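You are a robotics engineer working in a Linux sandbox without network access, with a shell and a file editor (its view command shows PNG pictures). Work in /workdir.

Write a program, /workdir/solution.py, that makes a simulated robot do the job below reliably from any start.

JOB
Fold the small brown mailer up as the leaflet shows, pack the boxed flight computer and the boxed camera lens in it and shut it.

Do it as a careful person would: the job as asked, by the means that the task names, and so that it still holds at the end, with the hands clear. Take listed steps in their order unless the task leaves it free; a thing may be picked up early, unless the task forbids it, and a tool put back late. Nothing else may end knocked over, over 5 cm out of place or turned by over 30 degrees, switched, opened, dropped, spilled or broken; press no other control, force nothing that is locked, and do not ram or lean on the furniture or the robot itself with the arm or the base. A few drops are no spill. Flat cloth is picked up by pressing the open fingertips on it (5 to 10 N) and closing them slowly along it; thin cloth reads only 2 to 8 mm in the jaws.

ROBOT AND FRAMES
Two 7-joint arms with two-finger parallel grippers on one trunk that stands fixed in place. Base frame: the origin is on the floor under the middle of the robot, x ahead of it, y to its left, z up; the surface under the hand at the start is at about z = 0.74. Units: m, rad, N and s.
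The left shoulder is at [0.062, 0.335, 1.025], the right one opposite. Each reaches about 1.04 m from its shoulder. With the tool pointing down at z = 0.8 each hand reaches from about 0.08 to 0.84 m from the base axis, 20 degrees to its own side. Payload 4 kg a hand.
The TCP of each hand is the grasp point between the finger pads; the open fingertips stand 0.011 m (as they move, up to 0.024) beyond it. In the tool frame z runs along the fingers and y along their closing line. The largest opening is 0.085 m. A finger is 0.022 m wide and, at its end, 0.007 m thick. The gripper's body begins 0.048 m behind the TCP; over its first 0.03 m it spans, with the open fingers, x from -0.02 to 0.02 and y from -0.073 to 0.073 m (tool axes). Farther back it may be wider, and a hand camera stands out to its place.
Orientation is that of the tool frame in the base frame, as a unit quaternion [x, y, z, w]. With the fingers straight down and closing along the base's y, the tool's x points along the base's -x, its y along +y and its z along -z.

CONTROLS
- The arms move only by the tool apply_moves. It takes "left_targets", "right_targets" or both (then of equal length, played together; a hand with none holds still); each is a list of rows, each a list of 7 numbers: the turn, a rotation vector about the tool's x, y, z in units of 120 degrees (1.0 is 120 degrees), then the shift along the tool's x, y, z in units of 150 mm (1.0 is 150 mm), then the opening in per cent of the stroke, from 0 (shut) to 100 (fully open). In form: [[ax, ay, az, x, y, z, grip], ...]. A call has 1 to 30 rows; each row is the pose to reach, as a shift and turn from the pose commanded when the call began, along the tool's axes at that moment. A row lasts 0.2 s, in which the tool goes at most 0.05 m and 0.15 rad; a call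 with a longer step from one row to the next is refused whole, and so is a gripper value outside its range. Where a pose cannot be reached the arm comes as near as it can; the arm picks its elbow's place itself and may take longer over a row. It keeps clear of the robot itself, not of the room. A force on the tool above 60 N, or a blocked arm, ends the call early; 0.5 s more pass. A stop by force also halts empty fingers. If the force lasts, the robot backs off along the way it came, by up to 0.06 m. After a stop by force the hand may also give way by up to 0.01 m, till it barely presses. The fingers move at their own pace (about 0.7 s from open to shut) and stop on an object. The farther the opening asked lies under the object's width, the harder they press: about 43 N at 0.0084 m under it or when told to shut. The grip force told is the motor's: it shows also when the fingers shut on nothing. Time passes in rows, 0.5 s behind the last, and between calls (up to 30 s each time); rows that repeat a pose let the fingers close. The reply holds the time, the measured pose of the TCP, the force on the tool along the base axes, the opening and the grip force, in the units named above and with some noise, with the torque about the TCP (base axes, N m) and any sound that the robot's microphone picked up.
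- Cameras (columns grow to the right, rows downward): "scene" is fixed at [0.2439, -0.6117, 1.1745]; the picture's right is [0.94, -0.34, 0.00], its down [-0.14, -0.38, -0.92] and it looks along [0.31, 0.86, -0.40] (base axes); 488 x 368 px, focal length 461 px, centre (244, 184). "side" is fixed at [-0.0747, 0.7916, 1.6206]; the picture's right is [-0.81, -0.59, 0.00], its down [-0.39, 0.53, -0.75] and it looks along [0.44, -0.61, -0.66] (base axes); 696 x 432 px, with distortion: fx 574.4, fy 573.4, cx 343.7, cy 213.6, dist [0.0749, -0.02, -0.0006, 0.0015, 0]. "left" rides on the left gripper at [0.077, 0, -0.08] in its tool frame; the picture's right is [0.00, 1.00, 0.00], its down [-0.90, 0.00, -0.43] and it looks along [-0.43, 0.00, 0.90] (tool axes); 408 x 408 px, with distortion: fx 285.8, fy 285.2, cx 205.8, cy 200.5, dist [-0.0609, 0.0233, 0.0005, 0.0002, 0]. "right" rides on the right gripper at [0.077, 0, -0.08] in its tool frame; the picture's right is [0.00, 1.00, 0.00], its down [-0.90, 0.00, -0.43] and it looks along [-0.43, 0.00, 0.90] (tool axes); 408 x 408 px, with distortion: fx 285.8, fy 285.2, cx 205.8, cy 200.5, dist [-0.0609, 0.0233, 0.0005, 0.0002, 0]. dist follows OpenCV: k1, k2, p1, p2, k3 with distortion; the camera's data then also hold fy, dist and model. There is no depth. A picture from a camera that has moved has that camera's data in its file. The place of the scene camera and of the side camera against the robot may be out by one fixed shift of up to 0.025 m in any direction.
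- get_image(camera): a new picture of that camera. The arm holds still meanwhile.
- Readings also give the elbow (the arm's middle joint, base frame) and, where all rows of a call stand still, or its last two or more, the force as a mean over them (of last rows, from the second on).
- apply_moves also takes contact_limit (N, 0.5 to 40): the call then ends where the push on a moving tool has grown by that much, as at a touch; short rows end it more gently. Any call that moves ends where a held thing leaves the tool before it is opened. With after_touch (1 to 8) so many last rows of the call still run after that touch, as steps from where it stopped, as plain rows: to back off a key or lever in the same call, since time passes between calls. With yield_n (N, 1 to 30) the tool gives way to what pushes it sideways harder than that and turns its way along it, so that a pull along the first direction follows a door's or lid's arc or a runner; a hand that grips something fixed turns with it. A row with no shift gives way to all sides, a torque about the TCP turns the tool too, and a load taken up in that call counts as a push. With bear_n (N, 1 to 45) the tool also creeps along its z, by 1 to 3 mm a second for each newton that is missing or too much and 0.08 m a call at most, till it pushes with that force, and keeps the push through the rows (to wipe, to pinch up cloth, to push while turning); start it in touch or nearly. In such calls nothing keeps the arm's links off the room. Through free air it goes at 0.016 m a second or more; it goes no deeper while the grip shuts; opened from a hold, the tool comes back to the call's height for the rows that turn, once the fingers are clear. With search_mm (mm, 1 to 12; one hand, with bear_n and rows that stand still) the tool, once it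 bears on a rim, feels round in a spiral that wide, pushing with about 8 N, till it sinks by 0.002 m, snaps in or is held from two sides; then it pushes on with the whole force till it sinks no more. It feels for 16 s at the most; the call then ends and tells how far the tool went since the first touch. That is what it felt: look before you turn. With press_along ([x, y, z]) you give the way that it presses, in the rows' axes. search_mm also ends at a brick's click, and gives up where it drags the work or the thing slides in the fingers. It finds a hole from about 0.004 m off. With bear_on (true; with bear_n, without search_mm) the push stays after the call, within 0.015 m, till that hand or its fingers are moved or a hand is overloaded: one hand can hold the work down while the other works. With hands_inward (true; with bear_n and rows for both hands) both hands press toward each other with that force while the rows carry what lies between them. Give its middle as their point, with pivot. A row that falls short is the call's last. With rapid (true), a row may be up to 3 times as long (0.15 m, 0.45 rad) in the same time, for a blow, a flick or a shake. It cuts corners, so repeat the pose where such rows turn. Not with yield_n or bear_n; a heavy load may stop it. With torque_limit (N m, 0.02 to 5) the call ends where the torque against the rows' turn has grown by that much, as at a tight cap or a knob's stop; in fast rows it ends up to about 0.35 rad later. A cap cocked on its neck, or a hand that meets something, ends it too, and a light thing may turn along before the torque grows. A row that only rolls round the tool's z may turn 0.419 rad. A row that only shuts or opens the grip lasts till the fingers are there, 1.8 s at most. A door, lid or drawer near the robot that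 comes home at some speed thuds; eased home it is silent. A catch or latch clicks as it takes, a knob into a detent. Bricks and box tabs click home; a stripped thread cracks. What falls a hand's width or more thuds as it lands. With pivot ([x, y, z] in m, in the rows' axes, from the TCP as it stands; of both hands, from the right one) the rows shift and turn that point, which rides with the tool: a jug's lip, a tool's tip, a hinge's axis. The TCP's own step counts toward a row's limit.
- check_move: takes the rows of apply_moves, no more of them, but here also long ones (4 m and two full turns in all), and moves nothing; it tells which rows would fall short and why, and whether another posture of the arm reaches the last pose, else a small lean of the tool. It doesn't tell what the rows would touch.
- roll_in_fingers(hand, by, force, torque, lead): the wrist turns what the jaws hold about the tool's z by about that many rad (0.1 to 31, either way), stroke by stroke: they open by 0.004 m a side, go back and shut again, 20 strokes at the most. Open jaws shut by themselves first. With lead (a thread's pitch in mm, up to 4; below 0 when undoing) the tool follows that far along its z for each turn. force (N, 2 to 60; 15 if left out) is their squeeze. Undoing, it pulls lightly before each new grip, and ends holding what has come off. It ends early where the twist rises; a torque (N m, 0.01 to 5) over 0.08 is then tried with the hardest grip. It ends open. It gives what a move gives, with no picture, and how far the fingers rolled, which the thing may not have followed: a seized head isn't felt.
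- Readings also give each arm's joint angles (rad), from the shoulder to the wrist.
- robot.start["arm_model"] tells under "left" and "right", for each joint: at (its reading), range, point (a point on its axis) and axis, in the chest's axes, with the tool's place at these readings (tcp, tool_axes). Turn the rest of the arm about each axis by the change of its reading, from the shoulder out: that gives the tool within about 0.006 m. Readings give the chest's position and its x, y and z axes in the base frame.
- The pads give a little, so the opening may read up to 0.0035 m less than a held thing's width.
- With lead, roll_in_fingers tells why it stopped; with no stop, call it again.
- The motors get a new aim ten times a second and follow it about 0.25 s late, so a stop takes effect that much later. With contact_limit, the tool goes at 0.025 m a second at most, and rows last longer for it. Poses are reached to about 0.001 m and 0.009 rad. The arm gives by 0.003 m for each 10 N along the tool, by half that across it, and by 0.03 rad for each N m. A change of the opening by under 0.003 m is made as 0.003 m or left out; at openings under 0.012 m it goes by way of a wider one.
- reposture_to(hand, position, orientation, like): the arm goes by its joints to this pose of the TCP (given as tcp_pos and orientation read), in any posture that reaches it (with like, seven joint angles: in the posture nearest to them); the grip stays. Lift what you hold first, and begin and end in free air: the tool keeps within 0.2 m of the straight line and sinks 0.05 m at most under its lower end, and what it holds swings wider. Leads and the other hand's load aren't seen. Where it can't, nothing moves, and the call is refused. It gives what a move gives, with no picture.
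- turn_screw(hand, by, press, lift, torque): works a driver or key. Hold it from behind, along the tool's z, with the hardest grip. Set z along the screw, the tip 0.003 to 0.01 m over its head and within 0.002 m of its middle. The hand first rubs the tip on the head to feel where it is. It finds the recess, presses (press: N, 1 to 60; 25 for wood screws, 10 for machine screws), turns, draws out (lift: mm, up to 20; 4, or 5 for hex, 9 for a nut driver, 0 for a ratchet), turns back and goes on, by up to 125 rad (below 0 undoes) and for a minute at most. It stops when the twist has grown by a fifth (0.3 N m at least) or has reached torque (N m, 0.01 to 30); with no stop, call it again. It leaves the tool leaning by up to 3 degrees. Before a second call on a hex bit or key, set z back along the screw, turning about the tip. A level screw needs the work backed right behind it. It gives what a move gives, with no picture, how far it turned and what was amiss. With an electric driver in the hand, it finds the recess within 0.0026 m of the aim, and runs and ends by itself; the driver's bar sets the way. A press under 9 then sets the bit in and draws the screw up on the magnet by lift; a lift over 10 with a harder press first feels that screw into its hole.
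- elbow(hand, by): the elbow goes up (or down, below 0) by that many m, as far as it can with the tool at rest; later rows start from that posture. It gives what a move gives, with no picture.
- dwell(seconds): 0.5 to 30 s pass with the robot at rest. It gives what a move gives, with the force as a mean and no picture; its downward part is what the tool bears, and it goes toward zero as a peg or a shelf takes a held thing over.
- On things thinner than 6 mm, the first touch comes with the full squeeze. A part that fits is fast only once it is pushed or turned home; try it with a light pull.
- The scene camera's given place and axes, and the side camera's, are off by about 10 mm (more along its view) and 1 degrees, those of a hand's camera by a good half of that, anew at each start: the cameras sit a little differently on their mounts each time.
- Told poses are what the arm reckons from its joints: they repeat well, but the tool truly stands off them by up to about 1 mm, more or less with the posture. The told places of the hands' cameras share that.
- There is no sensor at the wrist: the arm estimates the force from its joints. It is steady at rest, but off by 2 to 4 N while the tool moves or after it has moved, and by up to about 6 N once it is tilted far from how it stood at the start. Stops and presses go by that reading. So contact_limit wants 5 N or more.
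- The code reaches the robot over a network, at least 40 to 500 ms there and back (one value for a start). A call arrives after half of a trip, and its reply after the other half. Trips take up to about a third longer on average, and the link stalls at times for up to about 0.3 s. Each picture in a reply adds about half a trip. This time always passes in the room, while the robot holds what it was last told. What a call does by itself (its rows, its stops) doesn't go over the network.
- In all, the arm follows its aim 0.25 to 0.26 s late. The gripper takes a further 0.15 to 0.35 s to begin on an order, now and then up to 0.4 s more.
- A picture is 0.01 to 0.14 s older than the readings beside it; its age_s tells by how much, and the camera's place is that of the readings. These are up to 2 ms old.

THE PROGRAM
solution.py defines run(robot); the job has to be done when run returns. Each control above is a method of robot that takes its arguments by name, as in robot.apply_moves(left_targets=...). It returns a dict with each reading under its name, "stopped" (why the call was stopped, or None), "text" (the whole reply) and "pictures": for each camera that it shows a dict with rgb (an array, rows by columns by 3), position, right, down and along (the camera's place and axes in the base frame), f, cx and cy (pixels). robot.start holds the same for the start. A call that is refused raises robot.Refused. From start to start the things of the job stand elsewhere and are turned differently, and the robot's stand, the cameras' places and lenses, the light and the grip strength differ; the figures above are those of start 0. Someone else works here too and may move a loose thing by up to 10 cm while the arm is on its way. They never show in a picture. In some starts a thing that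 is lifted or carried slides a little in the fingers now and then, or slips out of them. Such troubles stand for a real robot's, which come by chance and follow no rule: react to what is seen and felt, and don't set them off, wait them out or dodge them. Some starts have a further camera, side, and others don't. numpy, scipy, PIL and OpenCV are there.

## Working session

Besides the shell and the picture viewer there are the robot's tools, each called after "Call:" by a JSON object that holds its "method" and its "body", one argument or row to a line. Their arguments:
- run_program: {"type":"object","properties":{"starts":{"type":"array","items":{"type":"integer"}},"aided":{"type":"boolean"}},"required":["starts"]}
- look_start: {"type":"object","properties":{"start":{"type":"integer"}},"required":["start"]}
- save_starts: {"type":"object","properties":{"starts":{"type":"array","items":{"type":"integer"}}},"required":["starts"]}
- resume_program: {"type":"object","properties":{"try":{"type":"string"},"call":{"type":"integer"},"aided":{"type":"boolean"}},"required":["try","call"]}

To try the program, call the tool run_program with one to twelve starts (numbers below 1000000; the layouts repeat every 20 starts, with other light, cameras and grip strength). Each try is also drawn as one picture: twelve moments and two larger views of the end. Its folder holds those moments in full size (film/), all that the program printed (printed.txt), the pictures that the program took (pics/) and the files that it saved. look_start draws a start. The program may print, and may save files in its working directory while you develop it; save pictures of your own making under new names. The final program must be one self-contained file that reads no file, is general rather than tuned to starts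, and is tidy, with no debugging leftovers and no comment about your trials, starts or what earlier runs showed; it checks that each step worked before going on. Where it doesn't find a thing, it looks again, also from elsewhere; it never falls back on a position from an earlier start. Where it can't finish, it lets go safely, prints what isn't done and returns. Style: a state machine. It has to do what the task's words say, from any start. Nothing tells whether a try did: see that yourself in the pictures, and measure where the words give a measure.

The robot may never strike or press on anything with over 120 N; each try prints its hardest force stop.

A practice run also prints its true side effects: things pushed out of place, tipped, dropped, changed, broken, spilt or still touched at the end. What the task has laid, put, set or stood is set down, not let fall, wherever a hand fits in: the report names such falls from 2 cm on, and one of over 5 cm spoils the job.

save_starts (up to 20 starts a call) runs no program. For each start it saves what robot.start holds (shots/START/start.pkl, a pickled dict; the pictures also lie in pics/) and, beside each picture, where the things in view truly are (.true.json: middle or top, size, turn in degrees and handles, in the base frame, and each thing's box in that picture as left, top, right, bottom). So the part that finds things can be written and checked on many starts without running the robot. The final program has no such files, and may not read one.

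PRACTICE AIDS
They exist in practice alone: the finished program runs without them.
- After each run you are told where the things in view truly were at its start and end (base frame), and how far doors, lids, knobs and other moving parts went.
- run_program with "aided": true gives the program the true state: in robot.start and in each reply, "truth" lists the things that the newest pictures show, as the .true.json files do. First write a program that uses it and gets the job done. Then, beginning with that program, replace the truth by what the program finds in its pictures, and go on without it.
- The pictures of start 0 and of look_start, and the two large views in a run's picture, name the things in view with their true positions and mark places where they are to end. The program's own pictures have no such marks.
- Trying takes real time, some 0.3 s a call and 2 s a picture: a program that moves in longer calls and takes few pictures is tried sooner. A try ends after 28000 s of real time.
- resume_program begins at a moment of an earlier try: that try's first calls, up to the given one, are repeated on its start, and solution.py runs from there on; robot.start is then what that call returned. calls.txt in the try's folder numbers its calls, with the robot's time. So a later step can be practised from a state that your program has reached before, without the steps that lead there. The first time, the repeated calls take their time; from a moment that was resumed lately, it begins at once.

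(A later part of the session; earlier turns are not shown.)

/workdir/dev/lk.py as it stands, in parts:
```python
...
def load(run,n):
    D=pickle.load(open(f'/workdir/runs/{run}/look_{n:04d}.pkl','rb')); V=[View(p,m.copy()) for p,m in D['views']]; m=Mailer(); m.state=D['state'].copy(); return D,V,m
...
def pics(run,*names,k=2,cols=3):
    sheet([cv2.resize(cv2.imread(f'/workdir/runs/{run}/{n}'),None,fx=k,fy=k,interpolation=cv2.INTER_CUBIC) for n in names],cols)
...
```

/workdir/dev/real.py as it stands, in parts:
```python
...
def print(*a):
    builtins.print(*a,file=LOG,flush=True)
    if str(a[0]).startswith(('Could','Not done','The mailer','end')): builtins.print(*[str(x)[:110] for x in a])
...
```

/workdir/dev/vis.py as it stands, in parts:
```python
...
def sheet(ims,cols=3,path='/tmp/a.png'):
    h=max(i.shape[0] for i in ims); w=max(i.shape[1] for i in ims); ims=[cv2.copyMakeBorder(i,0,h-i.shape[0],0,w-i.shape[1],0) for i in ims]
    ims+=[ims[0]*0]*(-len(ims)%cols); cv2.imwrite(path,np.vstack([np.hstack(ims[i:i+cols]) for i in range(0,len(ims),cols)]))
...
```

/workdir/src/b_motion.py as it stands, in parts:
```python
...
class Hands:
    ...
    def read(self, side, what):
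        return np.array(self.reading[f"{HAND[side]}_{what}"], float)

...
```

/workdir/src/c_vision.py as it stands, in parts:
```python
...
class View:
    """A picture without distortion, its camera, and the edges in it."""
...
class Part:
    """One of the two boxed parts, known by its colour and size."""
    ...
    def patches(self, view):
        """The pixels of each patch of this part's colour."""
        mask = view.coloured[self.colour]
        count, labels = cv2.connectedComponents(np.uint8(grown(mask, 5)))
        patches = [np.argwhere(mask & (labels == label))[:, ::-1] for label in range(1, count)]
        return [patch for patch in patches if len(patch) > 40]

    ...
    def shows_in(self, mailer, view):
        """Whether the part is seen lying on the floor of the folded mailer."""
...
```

```bash
cd /workdir; cat src/e_job.py; cat dev/real.py; cat dev/lk.py dev/vis.py dev/ed.py
```

```text
# ---------------------------------------------------------------- the job

class State(Enum):
    """The steps of the job in their order, and the ways out of it."""

    SURVEY = "find the mailer and the parts"
    RAISE_LID = "raise the lid off the table"
    FRONT_WALL = "fold up the front wall"
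    BACK_WALL = "fold up the back wall"
    LEFT_EARS = "turn in the left ears"
    LEFT_WALL = "roll over the left wall"
    RIGHT_EARS = "turn in the right ears"
    RIGHT_WALL = "roll over the right wall"
    PACK_COMPUTER = "pack the flight computer"
    PACK_LENS = "pack the camera lens"
    LEFT_WING = "turn in the lid's left wing"
    RIGHT_WING = "turn in the lid's right wing"
    TUCK = "crease the tuck"
    SHUT = "shut the lid"
    DONE = "done"
    RECOVER = "let go and look again"
    GIVE_UP = "give up"


class Job(Folder):
    """The state machine: each step is carried out, checked in the pictures, and tried again after a failure."""

    def __init__(self, robot):
        super().__init__(robot)
        square, (computer, lens) = (77, 90), self.parts

        def splayed(ear, angle):
            return {f"{name} {ear}": (-90, angle) for name in HAND.values()}

        def turned_in(name):
            return {"front wall": (75, 87), "back wall": (75, 87), f"{name} back ear": square, f"{name} front ear": square}
        # For each step: what does it, and for each hinge that it bends the least angle that will do and the usual one.
        self.steps = {
            State.SURVEY: (self.survey, {}),
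            State.RAISE_LID: (self.raise_lid, {"back wall": (28, 46), "tuck": (15, 32)}),
            State.FRONT_WALL: (self.fold_front_wall, {"front wall": square, **splayed("front ear", -33)}),
            State.BACK_WALL: (self.fold_back_wall, {"back wall": square, **splayed("back ear", -19)}),
            State.LEFT_EARS: (lambda: self.fold_ears(LEFT), turned_in("left")),
            State.LEFT_WALL: (lambda: self.roll_side_wall(LEFT), {"left outer wall": square}),
            State.RIGHT_EARS: (lambda: self.fold_ears(RIGHT), turned_in("right")),
            State.RIGHT_WALL: (lambda: self.roll_side_wall(RIGHT), {"right outer wall": square}),
            State.PACK_COMPUTER: (lambda: self.pack(computer), {}),
            State.PACK_LENS: (lambda: self.pack(lens), {}),
            State.LEFT_WING: (lambda: self.fold_wing(LEFT), {"left wing": (80, 95)}),
            State.RIGHT_WING: (lambda: self.fold_wing(RIGHT), {"right wing": (80, 95)}),
            State.TUCK: (self.crease_tuck, {"tuck": (48, 64)}),
            State.SHUT: (self.shut_lid, {"lid": (86, 91)}),
        }
        self.step, self.failures = State.SURVEY, 0

    def run(self):
        state = self.step
        while state is not State.DONE:
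            try:
                state = {State.RECOVER: self.recover, State.GIVE_UP: self.give_up}.get(state, self.carry_out)()
            except (StepFailed, self.robot.Refused) as trouble:
                print(f"Could not {state.value}: {trouble}.")
                self.log('failed')  # dev
                self.failures += 1
                state = State.RECOVER if self.failures < ATTEMPTS else State.GIVE_UP

    def carry_out(self):
        self.stage()  # dev
        self.steps[self.step][0]()
        for hinge in self.hinges_amiss():
            raise StepFailed(f"the {hinge} stands at {self.mailer[hinge]:.0f} degrees")
        return self.advance()

    def hinges_amiss(self, views=None):
        """Looks, and names the hinges that the present step has not bent far enough."""
        goal = self.steps[self.step][1]
        self.look({hinge: usual for hinge, (_, usual) in goal.items()}, views)
        return [hinge for hinge, (least, _) in goal.items() if self.mailer[hinge] < least]

    def advance(self):
        order = list(State)
        self.step, self.failures = order[order.index(self.step) + 1], 0
        if self.step is State.DONE:
            print("The mailer is folded, packed and shut.")
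        return self.step

    def clear_hands(self):
        """Sets down what a hand carries, opens one that grips the mailer, and takes both away."""
        hands = self.hands
        for side in sorted(HAND, key=lambda side: self.holding[side] is not None):
            held = self.holding[side]
            hands.reckon_anew(side)
            hands.carrying = False
            if isinstance(held, Part) and abs(hands.opening(side) - held.width) < 4:
                hands.key[side][6] = held.width - 6
                self.set_down(held, held.place[:2].copy())
                continue
            if held == "flap":
                hands.set_opening(side, 40)
            if held != "wall" and hands.key[side][2] < hands.clear_z:
                self.holding[side] = "floor"
            self.let_go(side)

    def recover(self):
        self.clear_hands()
        if self.step is State.SURVEY:
            return self.step
        amiss = self.hinges_amiss(self.views_from_round_about(self.mailer.place[:2]))
        part = dict(zip((State.PACK_COMPUTER, State.PACK_LENS), self.parts)).get(self.step)
        done = self.lies_in_mailer(part) if part else not amiss
        return self.advance() if done else self.step

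    def give_up(self):
        try:
            self.clear_hands()
        except (StepFailed, self.robot.Refused) as trouble:
            print(f"Could not take the hands away: {trouble}.")
        order = list(self.steps)
        print("Not done: " + ", ".join(step.value for step in order[order.index(self.step):]) + ".")
        return State.DONE


def run(robot):
    Job(robot).run()


# ======== dev wrapper (logs truth when aided; never steers by it)
import pickle,time,json,builtins
LOG=open('log.txt','w')
def print(*a):
    builtins.print(*a,file=LOG,flush=True)
    if str(a[0]).startswith(('Could','Not done','The mailer','end')): builtins.print(*[str(x)[:110] for x in a])
def short(n): return ''.join(w[0] for w in n.replace('lid wing','wing').replace('tuck flap','tuck').split())
class Dev(Job):
    T={}; n=0; dump=[]
    def __init__(s,robot):
        np.set_printoptions(suppress=True,linewidth=200)
        robot.start.setdefault('arm_model',ARM_MODEL); robot.start.setdefault('chest position',[0,0,1.0245])
        s.calls=0; s.t0=time.time()
        for nm in ('apply_moves','get_image','dwell','reposture_to'):
            def w(f=getattr(robot,nm),nm=nm,**k):
                o=f(**k); s.calls+=1
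                if nm=='get_image':
                    for t in o.get('truth') or []: s.T[t['name'].replace('small brown mailer','').strip()]=s.fresh[t['name'].replace('small brown mailer','').strip()]=t
                else:
                    s.fresh={}
                    for l in o['text'].split('\n'):
                        if 'heard' in l: print('   ',s.calls,l)
                    if o['stopped'] and 'contact_limit' not in k: print('   ',s.calls,'stopped',str(o['stopped'])[:110])
                return o
            setattr(robot,nm,w)
        s.fresh={}; s.aided=bool(robot.start.get('truth'))
        super().__init__(robot); s.hands.note=lambda sd,*a: print('   ',s.calls,HAND[sd],*a)
    def tpose(s):
        T=s.fresh
        if '' not in T: return None
        c=np.array(T['']['centre'])*1000; yaw=T['']['yaw']+90
        if 'left outer wall' in T and 'right outer wall' in T:
            d=np.array(T['left outer wall']['pivot'])-T['right outer wall']['pivot']; yaw=np.degrees(np.arctan2(-d[0],d[1]))
        return np.array([c[0],c[1],wrap(yaw)])
    def angles(s): return {short(n):t['now'] for n,t in s.fresh.items() if 'now' in t}
    def seen(s,tag,views,what=None):
        m=s.mailer; tp=s.tpose(); A=s.angles(); t=''
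        if tag=='pick':
            tr=s.T.get(what.name); print(s.calls,'pick',what.colour,what.place.round(),'err',tr and np.r_[what.place[:2]-np.array(tr['centre'][:2])*1000,wrap(what.place[2]-tr['yaw'],180)].round(1)); return
        for h in m.blank.names[1:]:
            k=short(h)
            if (what and h in what) or (k in A and abs(A[k]-m[h])>6): t+=f" {k}{m[h]:.0f}"+(f"/{A[k]:.0f}" if k in A else '')
        print(s.calls,tag,m.place.round().astype(int),'err',None if tp is None else (m.place-tp).round(1),f'q{m.quality(views):.2f}',[round(float(m.quality([v])),2) for v in views] if tag=='survey' else '',t)
        pickle.dump(dict(state=m.state,locked=m.locked,step=s.step.name,tp=tp,A=A,what=what,prev=getattr(s,'prev',None),T=dict(s.fresh),views=[({**v.picture,'rgb':np.uint8(v.picture['rgb'])},v.mount.copy()) for v in views]),open(f'look_{s.calls:04d}.pkl','wb')); s.prev=m.state.copy()
    def log(s,tag,side=None):
        t=''
        if side: k=moved(s.hands.key[side],s.hands.lag(side)); x,y,a=s.mailer.place; t=f"{np.r_[turned(-a,k[:2]-[x,y]),k[2]].round().astype(int)} F{s.hands.read(side,'force').round().astype(int)} w{s.hands.opening(side):.0f} oF{s.hands.read(-side,'force').round().astype(int)}"
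        if s.aided and tag not in('push','grip','down'):
            s.robot.get_image(camera='scene'); tp=s.tpose()
            t+=f" box{None if tp is None else (tp-s.mailer.place).round().astype(int)} "+' '.join(f'{k}{v:.0f}' for k,v in sorted(s.angles().items()) if abs(v)>1.5 and not(list(State).index(s.step)>7 and k[1:] in('fe','be','ow','wt','iw')))
        print(s.calls,' ',tag,t)
    def stage(s):
        print(f"== {s.step.name} call {s.calls} t{s.hands.reading.get('clock')} real {time.time()-s.t0:.0f} cpu {time.process_time():.0f}")
        H=s.hands
        json.dump(dict(step=s.step.name,state=s.mailer.state.tolist(),locked=s.mailer.locked.tolist(),mounts={k:v.tolist() for k,v in s.mounts.items()},foot=s.foot,holding={k:v for k,v in s.holding.items()},parts=[(None if p.place is None else p.place.tolist(),bool(p.packed)) for p in s.parts],key={k:v.tolist() for k,v in H.key.items()},aim={k:[a.tolist() for a in v] for k,v in H.aim.items()},call=s.calls),open(f'stage_{s.step.name}_{s.failures}.json','w'))
        if s.step.name==STOP: raise SystemExit
        s.hands.wait(0.5)
    def restore(s,d):
        s.step=State[d['step']]; s.mailer.state=np.array(d['state']); s.foot=d['foot']; s.mailer.locked[:]=d.get('locked',False); s.holding={int(k):v for k,v in d['holding'].items()}; s.calls=d['call']+1
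        for k,v in d['mounts'].items(): s.mounts[k][:]=v
        for p,(pl,pk) in zip(s.parts,d['parts']): p.place,p.packed=np.array(pl),pk
        s.hands.clear_z=OVER_LID if s.mailer['back wall']>20 else OVER_TABLE
        s.hands.key={int(k):np.array(v) for k,v in d['key'].items()}; s.hands.aim={int(k):tuple(np.array(a) for a in v) for k,v in d['aim'].items()}
def run(robot):
    d=Dev(robot)
    if RESUME: d.restore(RESUME)
    try: d.run()
    except SystemExit: pass
    print('end',d.hands.reading.get('clock'),f'real {time.time()-d.t0:.0f} cpu {time.process_time():.0f}')
exec(open('/workdir/dev/vis.py').read())
def load(run,n):
    D=pickle.load(open(f'/workdir/runs/{run}/look_{n:04d}.pkl','rb')); V=[View(p,m.copy()) for p,m in D['views']]; m=Mailer(); m.state=D['state'].copy(); return D,V,m
def short(n): return ''.join(w[0] for w in n.split())
def truth_state(D,m):
    s=m.state.copy()
    if D['tp'] is not None: s[:3]=D['tp']
    for h in m.blank.names[1:]:
        if short(h) in D['A']: s[m.index(h)]=D['A'][short(h)]
    return s
def pics(run,*names,k=2,cols=3):
    sheet([cv2.resize(cv2.imread(f'/workdir/runs/{run}/{n}'),None,fx=k,fy=k,interpolation=cv2.INTER_CUBIC) for n in names],cols)
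def scan(D,V,m,h,rng):
    s=truth_state(D,m) if 0 else m.state.copy(); o=[]
    for a in rng:
        s[m.index(h)]=a; o.append([m.score(s,[v]) for v in V])
    return np.array(o)
import pickle,json,time,glob,sys
for f in('a_head','b_motion','c_vision'): exec(open(f'/workdir/src/{f}.py').read())
np.set_printoptions(suppress=True,linewidth=200,precision=1)
def overlay(v,m,k=2,state=None):
    im=cv2.resize(np.uint8(np.clip(v.rgb[...,::-1],0,255)),None,fx=k,fy=k,interpolation=cv2.INTER_CUBIC)
    n,p,a=m.blank.edges(m.state if state is None else state,v.pose()[0])
    if len(n):
        px,nr,sc=v.line(p,a); s,c=v.support(px,nr,1.0)
        for q,s_,c_ in zip(px,s,c):
            if abs(q).max()<2000: cv2.circle(im,tuple(np.round(((q+.5)*k-.5)*16).astype(int)),12,(255,0,0) if c_<.5 else (0,200,0) if s_>.2 else (0,0,255),-1,cv2.LINE_AA,4)
    return im
def sheet(ims,cols=3,path='/tmp/a.png'):
    h=max(i.shape[0] for i in ims); w=max(i.shape[1] for i in ims); ims=[cv2.copyMakeBorder(i,0,h-i.shape[0],0,w-i.shape[1],0) for i in ims]
    ims+=[ims[0]*0]*(-len(ims)%cols); cv2.imwrite(path,np.vstack([np.hstack(ims[i:i+cols]) for i in range(0,len(ims),cols)]))
def start(i):
    S=pickle.load(open(f'/workdir/shots/{i}/start.pkl','rb')); T={}
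    for f in glob.glob(f'/workdir/shots/{i}/pics/*.true.json'):
        t=json.load(open(f)); T.update({x['name'].replace('small brown mailer','').strip():x for x in (t if isinstance(t,list) else t['things'])})
    return S,T
def tdict(tr): return {x['name'].replace('small brown mailer','').strip():x for x in tr or []}
def tpose(T):
    t=T['']; c=np.array(t['centre'])*1000; yaw=t['yaw']+90
    for a,b,o in (('left inner wall','right inner wall',-90),('left outer wall','right outer wall',-90)):
        if a in T and b in T and (abs(T[a]['now'])+abs(T[b]['now'])<2 or 'outer' in a): d=np.array(T[a]['pivot'])-T[b]['pivot']; yaw=np.degrees(np.arctan2(d[1],d[0]))+o; break
    return np.array([c[0],c[1],wrap(yaw)])
def sub(f,*pairs):
    f='/workdir/src/'+f; s=open(f).read()
    for a,b in pairs:
        assert s.count(a)==1,(a,s.count(a)); s=s.replace(a,b)
    open(f,'w').write(s)
def between(f,a,b,new):
    f='/workdir/src/'+f; s=open(f).read(); i=s.index(a); j=s.index(b,i); open(f,'w').write(s[:i]+new+s[j:])
```

```bash
cd /workdir; ls runs | tail -15; ls runs/044_start8 | head -100 | tr '\n' ' '; echo; grep -n "" runs/044_start8/log.txt | sed -n '/RIGHT_WALL/,$p' | cut -c1-220
```

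```text
042_start4
042_start6
042_start7
042_start9
043_start6
044_start0
044_start1
044_start14
044_start17
044_start18
044_start2
044_start3
044_start5
044_start8
044_start9
calls.txt film film.png log.txt look_0031.pkl look_0034.pkl look_0052.pkl look_0060.pkl look_0067.pkl look_0074.pkl look_0081.pkl look_0092.pkl look_0110.pkl look_0136.pkl look_0146.pkl look_0153.pkl look_0160.pkl look_0167.pkl look_0177.pkl look_0194.pkl look_0207.pkl look_0214.pkl look_0232.pkl look_0239.pkl look_0261.pkl look_0279.pkl look_0310.pkl look_0329.pkl look_0343.pkl look_0354.pkl look_0365.pkl look_0375.pkl look_0407.pkl look_0415.pkl look_0430.pkl look_0502.pkl look_0510.pkl look_0554.pkl look_0568.pkl look_0580.pkl look_0594.pkl look_0626.pkl look_0676.pkl look_0729.pkl pics printed.txt solution.py stage_BACK_WALL_0.json stage_FRONT_WALL_0.json stage_LEFT_EARS_0.json stage_LEFT_WALL_0.json stage_PACK_COMPUTER_0.json stage_PACK_LENS_0.json stage_PACK_LENS_1.json stage_PACK_LENS_2.json stage_PACK_LENS_3.json stage_RAISE_LID_0.json stage_RIGHT_EARS_0.json stage_RIGHT_WALL_0.json stage_RIGHT_WALL_1.json stage_RIGHT_WALL_2.json stage_SURVEY_0.json 
64:== RIGHT_WALL call 329 t732.9 real 1252 cpu 58
65:335   push [   1 -213    0] F[  1 -11   2] w86 oF[ 1  5 25]
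66:339   crank30 [   0 -183   40] F[-2 -2  2] w85 oF[-1  6 23] box[2 2 0] lbe89 lfe89 liw86 low90 lwt95 rbe86 rfe93 riw47 rwt12
67:343 look [477  -5   2] err [-1.1 -0.8  0.5] q0.52   riw24/20
68:348   push [  -3 -207    2] F[  0 -11   5] w86 oF[ 1  2 28]
69:350   crank0 [  -3 -193   16] F[ 0 -4  0] w85 oF[ 2  2 25] box[1 0 0] bw89 lbe89 lfe89 liw86 low90 lwt95 rbe86 rfe93 riw40 rwt8
70:354 look [477  -6   2] err [-0.5 -1.5  0.2] q0.53   riw25/20
71:359   push [  -3 -205    2] F[-1 -9  4] w86 oF[ 0  3 23]
72:361   crank0 [  -3 -189   15] F[ 0 -2  0] w85 oF[ 0  4 24] box[1 1 0] bw89 lbe89 lfe89 liw86 low90 lwt95 rbe86 rfe93 riw42 rwt9
73:365 look [477  -7   2] err [-0.6 -0.8 -0.1] q0.54   riw24/20
74:369   push [  -2 -205    2] F[-1 -9  3] w86 oF[ 0  3 18]
75:371   crank0 [  -3 -190   15] F[-1 -4  2] w85 oF[ 2  1 26] box[2 1 0] bw89 lbe89 lfe89 liw86 low90 lwt95 rbe86 rfe93 riw41 rwt9
76:375 look [478  -7   2] err [-0.1 -1.   0.2] q0.53   riw25/20
77:Could not roll over the right wall: the right inner wall stays flat.
78:376   failed  box[0 1 0] bw89 lbe89 lfe89 liw86 low90 lwt95 rbe86 rfe93 riw20
79:407 look [473  -5   2] err [-2.5 -0.6  0.5] q0.58   t40/32 row0/0
80:== RIGHT_WALL call 407 t875.8 real 1555 cpu 79
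81:415 look [475  -2   1] err [-0.5  1.7 -1. ] q0.56   t41/32
82:424   push [   1 -206    1] F[-1 -9  2] w86 oF[-1  7  2]
83:426   crank0 [   1 -194   16] F[ 0 -5  3] w85 oF[-1  7  1] box[2 1 2] fw89 lbe90 lfe90 liw87 low90 lwt93 rbe86 rfe93 riw38 rwt6
84:430 look [477  -7   2] err [ 0.3 -1.5 -0.4] q0.49   riw29/20
85:435   rise [  -4 -102   72] F[-1 -1  0] w0 oF[0 1 0] box[0 1 0] lbe90 lfe90 liw87 low90 lwt93 rbe86 rfe93 riw51 row10
86:439   in [ 28 -79  26] F[-1  2  2] w13 oF[1 1 1] box[0 2 0] lbe90 lfe90 liw88 low90 lwt93 rbe88 rfe93 riw50 row7
87:442   shut [ 29 -80  26] F[-1  0  2] w3 oF[0 4 1] box[0 3 1] lbe90 lfe90 liw88 low90 lwt93 rbe92 rfe93 riw50 row7
88:449   shut20 [ 31 -80  10] F[-1 -2 21] w4 oF[2 3 1] box[0 2 0] bw90 lbe90 lfe90 liw88 low90 lwt93 rbe94 rfe92 riw50 row5
89:453   shut28 [ 31 -80  10] F[-3 -2 31] w3 oF[-1  2  1] box[0 2 1] bw89 lbe90 lfe90 liw88 low90 lwt93 rbe94 rfe96 riw50 row6
90:457   shut32 [ 32 -80  10] F[-3 -3 35] w3 oF[0 2 0] box[0 2 1] bw90 lbe90 lfe90 liw88 low90 lwt93 rbe94 rfe96 riw50 row6
91:461   shut36 [ 32 -79  10] F[-2 -6 38] w3 oF[-1  3  1] box[0 2 1] bw90 lbe90 lfe90 liw88 low90 lwt93 rbe95 rfe94 riw50 row6
92:465   shut40 [ 32 -79  10] F[-4 -4 44] w3 oF[-1  2  0] box[0 2 1] bw90 lbe90 lfe90 liw88 low90 lwt92 rbe95 rfe94 riw50 row6
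93:Could not roll over the right wall: the side wall did not click home.
94:466   failed  box[0 2 1] bw90 lbe90 lfe90 liw88 low90 lwt92 rbe95 rfe94 riw50 row6
95:    476 stopped stopped in row 4 (right hand): the held thing left the tool; the commanded pose is now the measured one
96:502 look [464  -6   3] err [-2.4  0.3  0.1] q0.56   row10/6 riw32/50
97:== RIGHT_WALL call 502 t1107.8 real 2006 cpu 96
98:510 look [466  -4   2] err [-0.3  2.2 -0.9] q0.54   t39/32
99:520   rise [   0 -108   72] F[ 0 -1  3] w0 oF[0 3 0] box[ 1 -3  1] lbe90 lfe90 liw90 low90 lwt90 rbe88 rfe93 riw70 row70 rwt6
100:524   in [ 30 -84  27] F[-5  2  5] w15 oF[6 2 0] box[ 7 -2  4] lbe89 lfe89 liw90 low90 lwt90 rbe90 rfe90 riw125 row90 rwt47
101:527   shut [ 28 -85  26] F[-4 -2  5] w10 oF[6 5 0] box[7 0 3] lbe90 lfe90 liw90 low90 lwt90 rbe90 rfe90 riw122 row90 rwt58
102:534   shut20 [ 33 -87  17] F[-4 -3 24] w10 oF[2 3 1] box[ 1 -2  1] lbe90 lfe90 liw90 low90 lwt90 rbe90 rfe90 riw109 row90 rwt71
103:    535 heard: click
104:538   shut28 [ 33 -86  15] F[-4 -6 28] w10 oF[1 4 1] box[ 2 -2  2] lbe90 lfe90 liw91 low90 lwt90 rbe90 rfe90 riw87 row90 rwt94
105:554 look [467  -3   3] err [-0.7 -0.2  0.1] q0.68   row90/90
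106:== PACK_COMPUTER call 554 t1247.0 real 2254 cpu 100
107:559 pick blue [344. 290.  94.] err [ 0.4 -0.1 -0.1]
108:563   grip [-109  299   10] F[0 0 0] w51 oF[-2  2  2]
109:565   grip [-20  -9 108] F[ 0  2 -2] w51 oF[-2  1  0]
110:568 look [468  -4   2] err [-0.1 -1.2 -1.1] q0.63  
111:569   grip [  1 -31  30] F[-1  2 -1] w51 oF[-2  1  1]
112:570   down [  4 -34  20] F[0 2 2] w51 oF[-3  1  0]
113:580 look [468  -3   2] err [-0.1 -0.1  0.2] q0.67  
114:== PACK_LENS call 580 t1295.0 real 2320 cpu 103
115:585 pick red [ 386. -400.   -8.] err [0.5 1.8 0. ]
116:589   grip [ -99 -393   10] F[-1  1 -1] w46 oF[-1  0  0]
117:591   grip [-21  12 107] F[ 0 -1  1] w46 oF[ 1  1 -1]
118:594 look [468  -2   3] err [ 0.5  0.5 -0.3] q0.64  
119:595   grip [ 1 34 30] F[-2  2  2] w46 oF[ 1  1 -1]
120:596   down [ 5 37 18] F[-2  2  2] w46 oF[ 1  1 -1]
121:Could not pack the camera lens: the boxed camera lens is not seen in the mailer.
122:604   failed  box[2 0 0] t32
123:626 look [471  -2   3] err [ 0.5  0.  -0.2] q0.71  
124:== PACK_LENS call 631 t1395.9 real 2447 cpu 109
125:Could not pack the camera lens: the boxed camera lens was not found.
126:653   failed  box[0 0 0] t33
127:676 look [471  -2   3] err [-0.4 -0.4  0. ] q0.71  
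128:== PACK_LENS call 682 t1486.5 real 2557 cpu 114
129:Could not pack the camera lens: the boxed camera lens was not found.
130:705   failed  box[0 0 0] t33
131:729 look [471  -3   2] err [-0.3 -0.8  0.2] q0.71  
132:== PACK_LENS call 733 t1575.1 real 2656 cpu 119
133:Could not pack the camera lens: the boxed camera lens was not found.
134:757   failed  box[1 0 0] t33
135:Not done: pack the camera lens, turn in the lid's left wing, turn in the lid's right wing, crease the tuck, shut the lid.
136:end 1616.5 real 2701 cpu 120
```

```bash
cd /workdir; sed -n 596,606p runs/044_start8/calls.txt | cut -c1-200; ls runs/044_start8/pics | tail -90 | tr '\n' ' '
```

```text
596 1336.2 s apply_moves
597 1337.7 s apply_moves
598 1339.4 s apply_moves
599 1341.6 s apply_moves
600 1342.4 s apply_moves
601 1342.5 s get_image
602 1345.2 s apply_moves
603 1346.0 s apply_moves
604 1346.1 s get_image
605 1347.3 s apply_moves
606 1348.6 s apply_moves
642_left.json 642_left.png 644_left.json 644_left.png 647_left.json 647_left.png 649_left.json 649_left.png 651_right.json 651_right.png 654_right.json 654_right.png 657_right.json 657_right.png 660_right.json 660_right.png 664_right.json 664_right.png 671_right.json 671_right.png 674_right.json 674_right.png 678_right.json 678_right.png 683_left.json 683_left.png 686_left.json 686_left.png 688_scene.json 688_scene.png 692_left.json 692_left.png 694_left.json 694_left.png 697_left.json 697_left.png 700_left.json 700_left.png 702_right.json 702_right.png 704_right.json 704_right.png 708_right.json 708_right.png 711_right.json 711_right.png 715_right.json 715_right.png 721_right.json 721_right.png 724_right.json 724_right.png 727_right.json 727_right.png 733_left.json 733_left.png 738_left.json 738_left.png 741_scene.json 741_scene.png 745_left.json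 745_left.png 748_left.json 748_left.png 752_left.json 752_left.png 755_left.json 755_left.png 757_right.json 757_right.png 759_right.json 759_right.png 763_right.json 763_right.png 765_right.json 765_right.png 768_right.json 768_right.png 773_right.json 773_right.png 776_right.json 776_right.png 781_right.json 781_right.png 787_left.json 787_left.png 791_left.json 791_left.png 794_scene.json 794_scene.png 
```

```bash
cd /workdir; ls runs/044_start8/pics | grep png | awk -F_ '$1>608 && $1<645' | tr '\n' ' '; python3 -c "
exec(open('dev/lk.py').read())
import os
fs=[f for f in sorted(os.listdir('runs/044_start8/pics')) if f.endswith('png') and 'right' in f and 620<int(f[:3])<666]
print(fs)
pics('044_start8',*['pics/'+f for f in fs[:8]],k=1,cols=4)"
```

```text
609_left.png 612_left.png 613_right.png 614_scene.png 619_right.png 626_left.png 627_right.png 628_scene.png 635_right.png 638_scene.png 642_left.png 644_left.png ['627_right.png', '635_right.png', '651_right.png', '654_right.png', '657_right.png', '660_right.png', '664_right.png']
```

View /tmp/a.png

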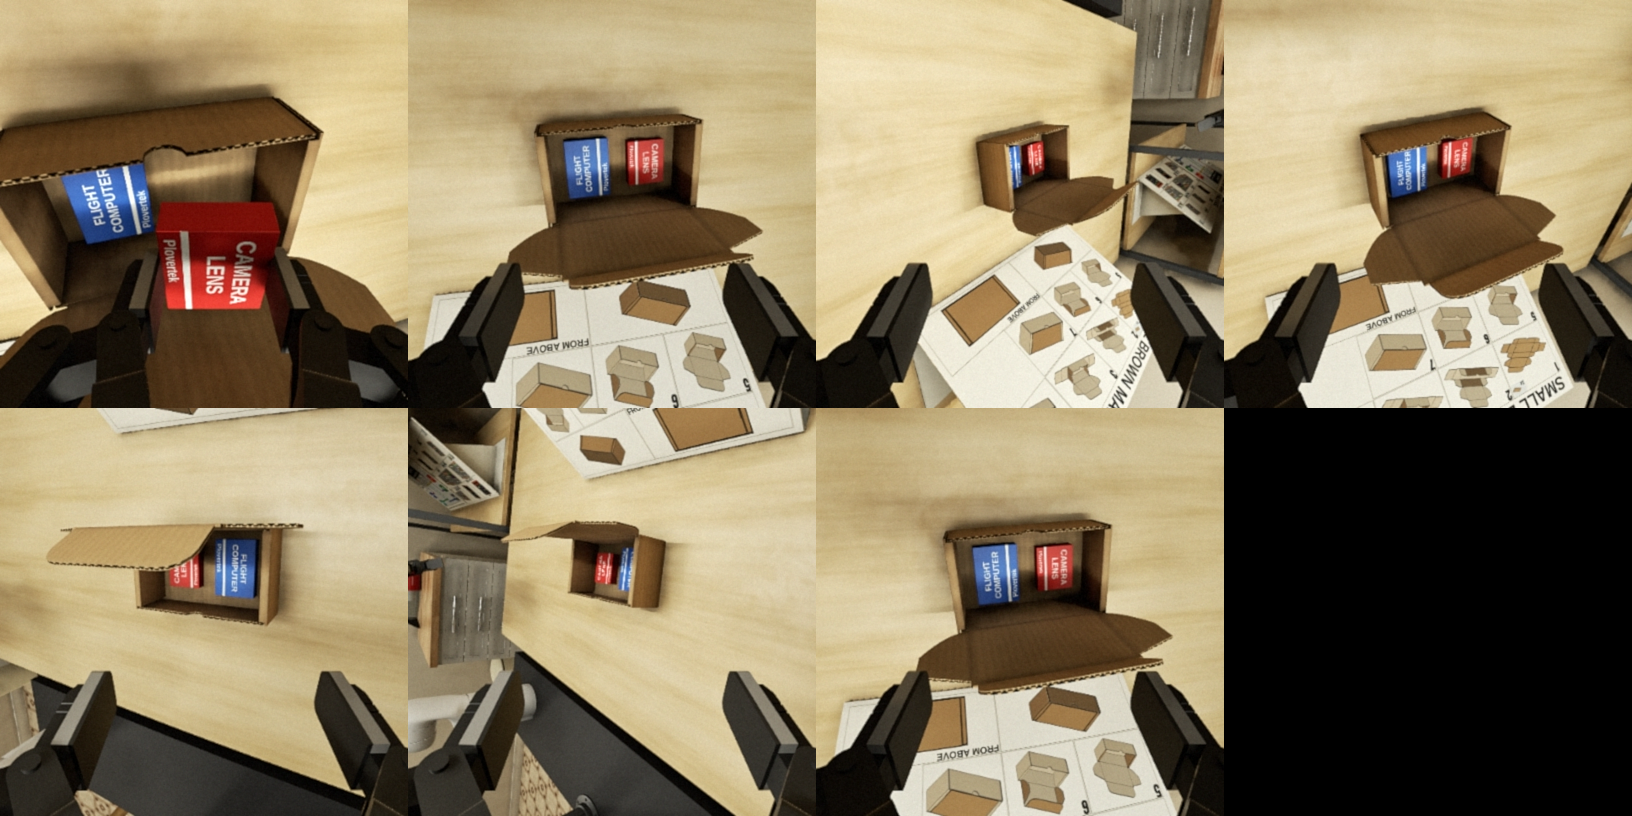

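```bash
cd /workdir; cat runs/044_start8/pics/635_right.json | head -c 600; cat >> dev/lk.py <<'E'
def picview(run,name,mount=None):
    j=json.load(open(f'/workdir/runs/{run}/pics/{name}.json')); j['rgb']=cv2.imread(f'/workdir/runs/{run}/pics/{name}.png')[...,::-1]
    return View(j,np.zeros(6) if mount is None else mount)
E
python3 -c "
exec(open('dev/lk.py').read())
D,V,m=load('044_start8',594)
v=picview('044_start8','635_right',V[1].mount)
p=Part('l','red',56,46,-1)
print([len(x) for x in p.patches(v)], p.shows_in(m,v))
im=np.uint8(v.rgb[...,::-1]).copy(); im2=im.copy(); im2[v.coloured['red']]=(0,255,0)
sheet([cv2.resize(i,None,fx=2,fy=2) for i in (im,im2)],2)
"
```

```text
{"position": [0.375, -0.0677, 1.0903], "right": [-0.0007, 0.9804, 0.1969], "down": [0.9156, -0.0786, 0.3943], "along": [0.4021, 0.1805, -0.8976], "f": 285.8, "cx": 205.8, "cy": 200.5, "fy": 285.2, "dist": [-0.0609, 0.0233, 0.0005, 0.0002, 0], "model": "radial", "age_s": 0.044}[1889] False
```

View /tmp/a.png

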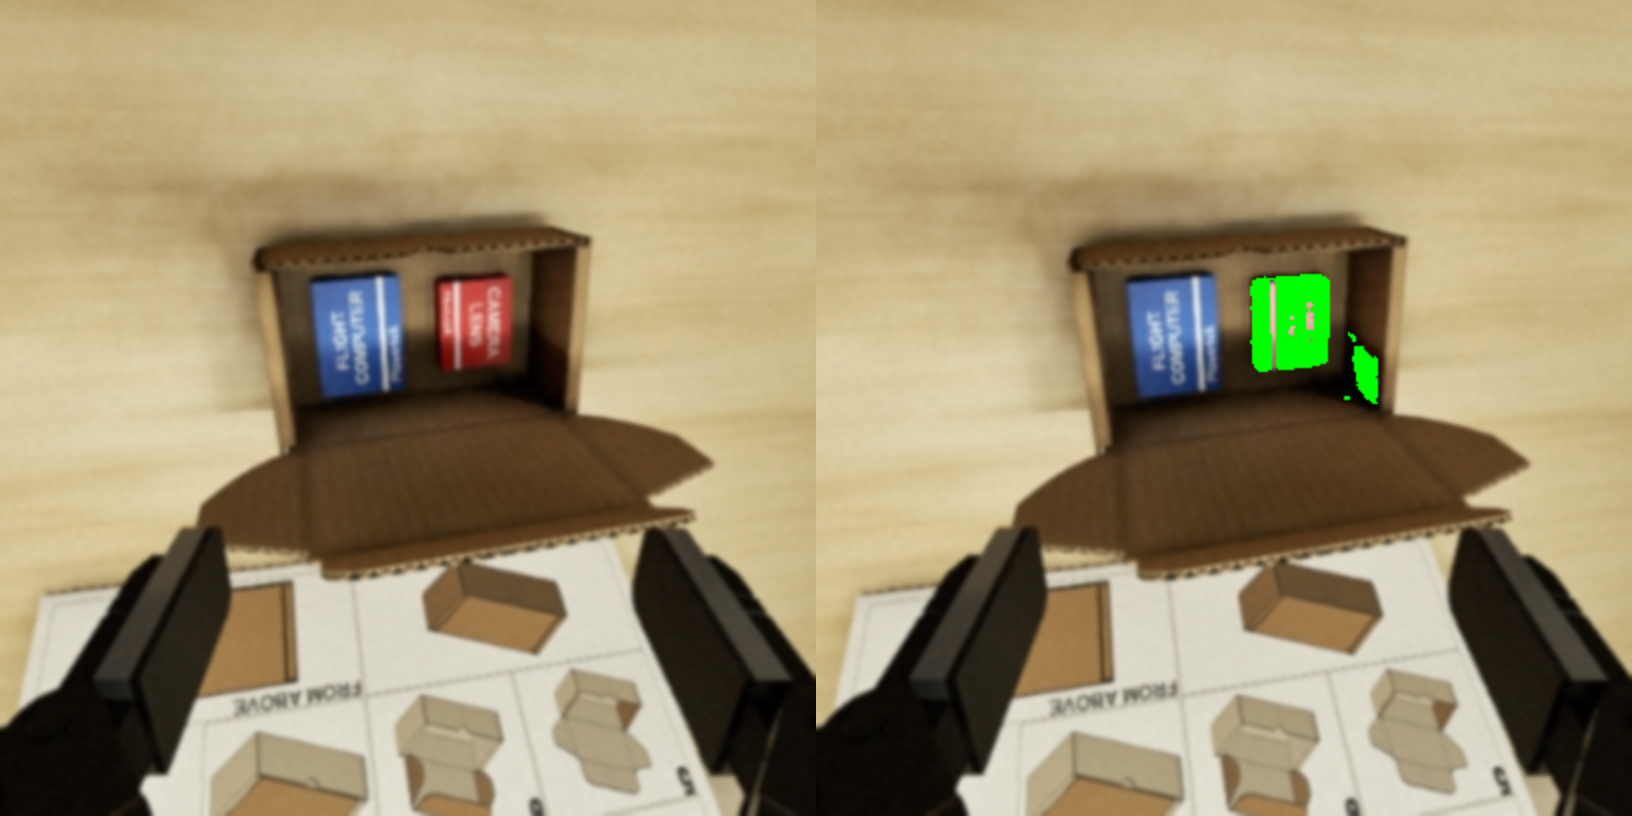

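```bash
cd /workdir; for s in 0 1 2 3 5 8 9 14 17 18; do echo "-- $s"; sed -n '/== LEFT_WALL/,/== PACK_COMP/p' runs/044_start$s/log.txt | grep -E "push|crank|look.*iw| rise| in " | sed -E 's/(lbe|lfe|rbe|rfe|bw|fw| t)-?[0-9]+ ?//g' | head -9 | cut -c1-150; done
```

```text
-- 0
268   push [  0 214   0] F[ 0 12  2] w86 oF[-2 -4 37]
274   crank60 [  0 162  57] F[-1  4  7] w86 oF[-2 -4 37] box[0 1 0] liw80 lwt6 
278 look [467   0   1] err [ 0.  -0.5 -0.2] q0.51   liw41/39
283   rise [ -1 107  73] F[1 4 3] w0 oF[-1 -4 37] box[0 1 0] liw60 low70 lwt7 
287   in [28 83 28] F[-5  0  5] w15 oF[ 0 -3 38] box[ 3  1 -1] liw124 low90 lwt47 
332   push [   1 -216    0] F[  0 -11   1] w86 oF[ 3  1 25]
336   crank30 [   0 -180   35] F[-1 -4 -1] w85 oF[ 1  2 27] box[0 0 0] liw86 low90 lwt95 riw49 row3 rwt12
340 look [475  -1   1] err [ 0.2  0.5 -0.2] q0.54   riw24/22
344   push [   1 -207    2] F[ -1 -10   3] w86 oF[ 1  1 25]
-- 1
263   push [  0 214  -1] F[-2 12  0] w86 oF[-4 -3 38]
269   crank60 [ -1 159  50] F[-1  2  0] w85 oF[-4 -3 38] box[0 1 0] liw76 low2 lwt8 
273 look [466   4   0] err [-2.1  1.  -0.4] q0.52   liw43/39
278   rise [  1 106  73] F[1 1 1] w0 oF[-4 -3 38] box[ 2 -1  0] liw63 low68 lwt7 
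282   in [30 81 29] F[-6 -1  5] w15 oF[-1 -1 36] box[ 6  0 -1] liw126 low90 lwt45 
327   push [   1 -211    0] F[  0 -11   1] w85 oF[ 1  0 28]
331   crank30 [   0 -180   39] F[-1 -4  0] w85 oF[ 1  3 25] box[3 5 0] liw86 low90 lwt95 riw46 rwt12
335 look [477  -3   1] err [-0.3 -4.   0.3] q0.41   riw2/19
339   push [   0 -205    2] F[ 0 -9  2] w86 oF[ 1  1 24]
-- 2
262   push [  1 213  -1] F[-1 12  0] w86 oF[-1 -4 38]
268   crank60 [  1 155  49] F[ 2 -1  2] w85 oF[-1 -4 38] box[ 1 -1  0] liw80 lwt8 
272 look [467   1   0] err [-0.7  0.1  0.2] q0.57   liw43/41
277   rise [  0 107  73] F[2 2 0] w0 oF[-1 -3 38] box[1 0 0] liw73 low61 lwt8 
281   in [29 82 28] F[-5 -7  4] w15 oF[ 1 -1 36] box[ 3  1 -1] liw126 low90 lwt44 
331   push [   1 -214    0] F[  1 -11   3] w86 oF[ 1 -3 23]
337   crank60 [   1 -160   59] F[-1 -2  9] w86 oF[ 4  2 28] box[2 2 0] liw86 low90 lwt95 riw82 rwt3
341 look [473  -1   0] err [-0.9  0.1 -0.6] q0.51   riw42/40
346   rise [   1 -108   73] F[ 2 -1  4] w0 oF[ 1 -4 24] box[ 2 -1  1] liw86 low90 lwt95 riw60 row70 rwt6
-- 3
249   push [  0 212   0] F[-1 13  1] w86 oF[-2 -3 38]
255   crank60 [  0 157  50] F[0 2 0] w85 oF[-2 -3 38] box[2 0 0] liw75 low3 lwt8 
259 look [464   0   0] err [-1.6 -0.1 -0. ] q0.55   liw39/38
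264   rise [  0 107  73] F[-1  1  1] w0 oF[-2 -2 38] box[2 0 0] liw62 low67 lwt8 
268   in [30 82 28] F[-4 -6  3] w15 oF[-1 -1 37] box[ 3  0 -1] liw126 low90 lwt44 
315   push [   1 -215    0] F[  2 -11   2] w86 oF[-2  0 26]
321   crank60 [  -1 -161   52] F[ 0 -1  0] w86 oF[ 0  1 27] box[2 0 1] liw86 low90 lwt95 riw76 rwt6
325 look [470  -1  -1] err [-0.5  0.2 -0.7] q0.61   riw41/39
330   rise [  -1 -106   73] F[1 0 3] w0 oF[ 0  0 24] box[ 2 -1  1] liw86 low90 lwt95 riw57 row72 rwt6
-- 5
299   push [  1 215   1] F[-1 12  1] w86 oF[-2 -4 38]
305   crank60 [  1 163  60] F[-1  4  8] w86 oF[-2 -4 38] box[0 2 0] liw78 lwt4 
309 look [468   0   1] err [-0.6 -1.2 -0. ] q0.54   liw42/38
314   rise [  0 106  72] F[0 5 3] w0 oF[-1 -3 38] box[1 1 0] liw57 low71 lwt7 
318   in [30 83 28] F[-8  4  5] w16 oF[ 0 -2 37] box[ 4  1 -2] liw125 low90 lwt45 
366   push [   1 -214    0] F[  0 -10   1] w85 oF[ 0  3 26]
372   crank60 [   1 -160   60] F[-3 -4 12] w86 oF[ 2  7 26] box[3 1 0] liw86 low90 lwt95 riw79 rwt3
376 look [476  -3   3] err [-2.9 -0.8  0.9] q0.48   riw40/39
381   rise [  -1 -107   73] F[ 0 -2  2] w0 oF[ 2  4 25] box[ 3 -1 -1] liw86 low90 lwt95 riw59 row70 rwt7
-- 8
269   push [  1 214  -1] F[-1 12  3] w86 oF[-5 -4 38]
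275   crank60 [  1 160  54] F[0 1 4] w86 oF[-4 -4 38] box[0 1 0] liw81 lwt7 
279 look [468  -4   1] err [-0.  -1.5 -0.5] q0.55   liw41/40
284   rise [ -1 108  73] F[0 3 2] w0 oF[-4 -3 37] box[0 2 0] liw64 low66 lwt8 
    287 stopped stopped in row 15 (left hand): the held thing left the tool; the commanded pose is now the measured one
289   in [31 84 26] F[2 0 1] w16 oF[-2 -2 37] box[ 4  3 -2] liw127 low90 lwt43 
335   push [   1 -213    0] F[  1 -11   2] w86 oF[ 1  5 25]
339   crank30 [   0 -183   40] F[-2 -2  2] w85 oF[-1  6 23] box[2 2 0] liw86 low90 lwt95 riw47 rwt12
343 look [477  -5   2] err [-1.1 -0.8  0.5] q0.52   riw24/20
-- 9
326   push [  0 211  -1] F[-1 12  0] w86 oF[-4 -3 37]
332   crank60 [ -1 157  54] F[-1  1  4] w86 oF[-3 -3 37] box[ 0 -2  0] liw86 lwt6 
336 look [471  -1   2] err [ 2.2  0.8 -0.4] q0.56   liw44/43
341   rise [ -4 109  73] F[0 1 0] w0 oF[-3 -3 36] box[-2 -1  0] liw80 low53 lwt9 
    344 stopped stopped in row 15 (left hand): the held thing left the tool; the commanded pose is now the measured one
346   in [26 83 27] F[-2 -5  3] w14 oF[-1 -1 36] box[ 1  0 -2] liw125 low90 lwt48 
391   push [   1 -215    0] F[  2 -10   1] w86 oF[ 2  0 25]
397   crank60 [   1 -160   58] F[ 0 -2  6] w86 oF[ 0  3 23] box[ 5  1 -1] liw86 low90 lwt94 riw86 rwt4
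401 look [476   2   3] err [-0.6  2.2  1.1] q0.54   riw42/42
-- 14
289   push [ -1 213   0] F[ 0 12  1] w85 oF[-2 -2 38]
295   crank60 [  0 159  55] F[0 0 4] w86 oF[-1 -1 37] box[ 0  0 -1] liw83 lwt6 
299 look [472  -1   2] err [ 1.7 -0.  -0.1] q0.63   liw42/41
304   rise [ -1 109  73] F[0 3 1] w0 oF[-1 -1 37] box[-1  0  0] liw72 low61 lwt8 
308   in [26 83 29] F[-7 -3  4] w15 oF[-1  0 37] box[ 0  1 -1] liw126 low90 lwt45 
    309 stopped stopped in row 1 (left hand): the held thing left the tool; the commanded pose is now the measured one
357   push [   1 -211   -1] F[ 1 -9  0] w86 oF[-1  5 24]
361   crank30 [   2 -171   31] F[ 1 -5  4] w85 oF[ 1  6 20] box[3 3 1] liw86 low90 lwt95 riw54 row3 rw2 rwt12
365 look [474  -1   3] err [-1.6 -0.   0.8] q0.47   riw26/26
-- 17
284   push [  0 213  -1] F[-3 12  0] w86 oF[-2 -4 37]
290   crank60 [  0 160  54] F[-2  2  4] w87 oF[-1 -5 37] box[0 0 0] liw82 lwt6 
294 look [468  -1   2] err [ 0.  -0.2  0. ] q0.60   liw42/40
299   rise [  0 108  73] F[-1  3  0] w0 oF[-2 -5 38] box[0 0 0] liw65 low66 lwt8 
303   in [29 83 28] F[-6 -2  4] w15 oF[ 0 -3 36] box[ 1  1 -1] liw125 low90 lwt46 
351   push [   1 -215    0] F[  3 -11   2] w85 oF[ 0  1 23]
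356   crank45 [   0 -160   32] F[ 1 -2  0] w85 oF[-3  3 23] box[2 0 0] liw86 low90 lwt95 riw65 row6 rwt11
360 look [474  -2   4] err [-1.3  0.9  1.3] q0.57   riw31/31
365   rise [  -4 -108   72] F[ 3 -2 -1] w0 oF[ 0  1 26] box[ 2 -2 -1] liw86 low90 lwt95 riw36 row77 rwt4
-- 18
285   push [  1 212   0] F[ 0 13  2] w86 oF[-2 -1 37]
291   crank60 [  1 159  57] F[0 2 6] w86 oF[-1 -2 37] box[ 0 -2  0] liw81 lwt6 
295 look [468   1   2] err [-0.2  0.4 -0.9] q0.60   liw43/40
300   rise [  0 109  73] F[2 1 0] w0 oF[-1 -2 36] box[0 1 1] liw68 low63 lwt8 
304   in [29 84 29] F[-6 -2  4] w14 oF[ 0  0 37] box[2 1 0] liw125 low90 lwt46 
351   push [   1 -217    0] F[  1 -12   2] w86 oF[ 0  1 26]
355   crank30 [   0 -183   37] F[0 0 0] w85 oF[ 0  3 22] box[ 1 -1  0] liw86 low90 lwt95 riw46 row4 rwt12
359 look [473   4   2] err [-1.   1.7 -0.2] q0.53   low98/90 riw14/21
364   push [   1 -208    2] F[  0 -12   7] w86 oF[-2  1 24]
```

```bash
cd /workdir; grep -H "Could not" runs/04[24]*/log.txt | sed 's/runs.//; s/.log.txt//' | cut -c1-140; echo; grep -h "pick" runs/044_start{5,17}/log.txt | cut -c1-120; grep -B6 -A8 "not in the fingers" runs/044_start5/log.txt | cut -c1-150;  grep -B4 -A6 "not in the fingers" runs/044_start17/log.txt | cut -c1-150
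```

```text
044_start0:Could not roll over the right wall: the side wall did not click home.
044_start1:Could not roll over the right wall: the side wall did not click home.
044_start1:Could not roll over the right wall: the side wall did not click home.
044_start1:Could not roll over the right wall: the side wall did not click home.
044_start1:Could not roll over the right wall: the side wall did not click home.
044_start14:Could not roll over the right wall: the side wall did not click home.
044_start17:Could not roll over the right wall: the side wall did not click home.
044_start17:Could not pack the flight computer: the boxed flight computer is not in the fingers.
044_start17:Could not pack the camera lens: the right hand was held up (stopped in row 22 (right hand): the held thing left the tool; the co
044_start18:Could not roll over the right wall: the right hand was held up (out of reach).
044_start5:Could not raise the lid off the table: the boxed camera lens is not in the fingers.
044_start8:Could not roll over the right wall: the right inner wall stays flat.
044_start8:Could not roll over the right wall: the side wall did not click home.
044_start8:Could not pack the camera lens: the boxed camera lens is not seen in the mailer.
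044_start8:Could not pack the camera lens: the boxed camera lens was not found.
044_start8:Could not pack the camera lens: the boxed camera lens was not found.
044_start8:Could not pack the camera lens: the boxed camera lens was not found.

40 pick blue [483. 378.  85.] err [ 0.  -0.7 -0. ]
59 pick red [ 492. -209.   -8.] err [ 0.6 -1.  -0.1]
101 pick red [ 452. -169.  170.] err [-1.5  0.2 -0.2]
421 pick blue [488. 409.  85.] err [-0.1 -0.6 -0.1]
446 pick red [ 365. -280.  -10.] err [-1.6 -0.5 -0.5]
38 pick blue [442. 348.  51.] err [ 0.8 -0.3  0.6]
57 pick red [ 428. -318.   31.] err [-1.2 -1.4 -0.4]
480 pick blue [436. 410.  50.] err [0.9 0.2 0.4]
521 pick blue [520. 403.  40.] err [ 1.  -0.5  0.6]
547 pick red [ 375. -360.   31.] err [-2.  -1.1  0.2]
587 pick red [ 454. -267.   70.] err [-0.8 -1.2 -0.2]
44   grip [110 246  11] F[0 0 1] w52 oF[-1 -1 -1]
45   grip [117 278  23] F[-2  0  0] w52 oF[ 0 -1 -1]
46   down [118 277  10] F[0 0 2] w52 oF[ 0 -1 -1]
52 look [413 120   9] err [-1.6 -1.  -0.3] q0.50  
59 pick red [ 492. -209.   -8.] err [ 0.6 -1.  -0.1]
63   grip [  28 -337    9] F[-1 -2 -1] w40 oF[-2  4 -1]
Could not raise the lid off the table: the boxed camera lens is not in the fingers.
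64   failed  box[2 1 0] 
94 look [414 120   9] err [-1.3 -0.8 -0.2] q0.48   bw0/-0 t0/-0
== RAISE_LID call 94 t217.4 real 208 cpu 19
101 pick red [ 452. -169.  170.] err [-1.5  0.2 -0.2]
105   grip [  -6 -291   10] F[0 0 0] w46 oF[-2  1  2]
106   grip [-109 -388   22] F[0 1 0] w46 oF[-1  1  2]
107   down [-109 -388   10] F[ 1 -2  0] w46 oF[-1  1  2]
114 look [414 120   9] err [-1.  -1.  -0.1] q0.50  
476 look [454  23   0] err [0.6 0.1 0.3] q0.67   row90/90
== PACK_COMPUTER call 476 t1118.8 real 2170 cpu 82
480 pick blue [436. 410.  50.] err [0.9 0.2 0.4]
484   grip [-16 387  10] F[ 1  1 -1] w47 oF[ 4 -1 -1]
Could not pack the flight computer: the boxed flight computer is not in the fingers.
485   failed  box[-1  0  0] t31
512 look [454  23   0] err [ 0.7 -0.1  0.1] q0.69  
== PACK_COMPUTER call 517 t1198.1 real 2263 cpu 86
521 pick blue [520. 403.  40.] err [ 1.  -0.5  0.6]
525   grip [ 68 380  11] F[1 3 1] w51 oF[ 3 -1  0]
527   grip [-20  -8 109] F[-1  2 -2] w51 oF[ 1 -2 -1]
```

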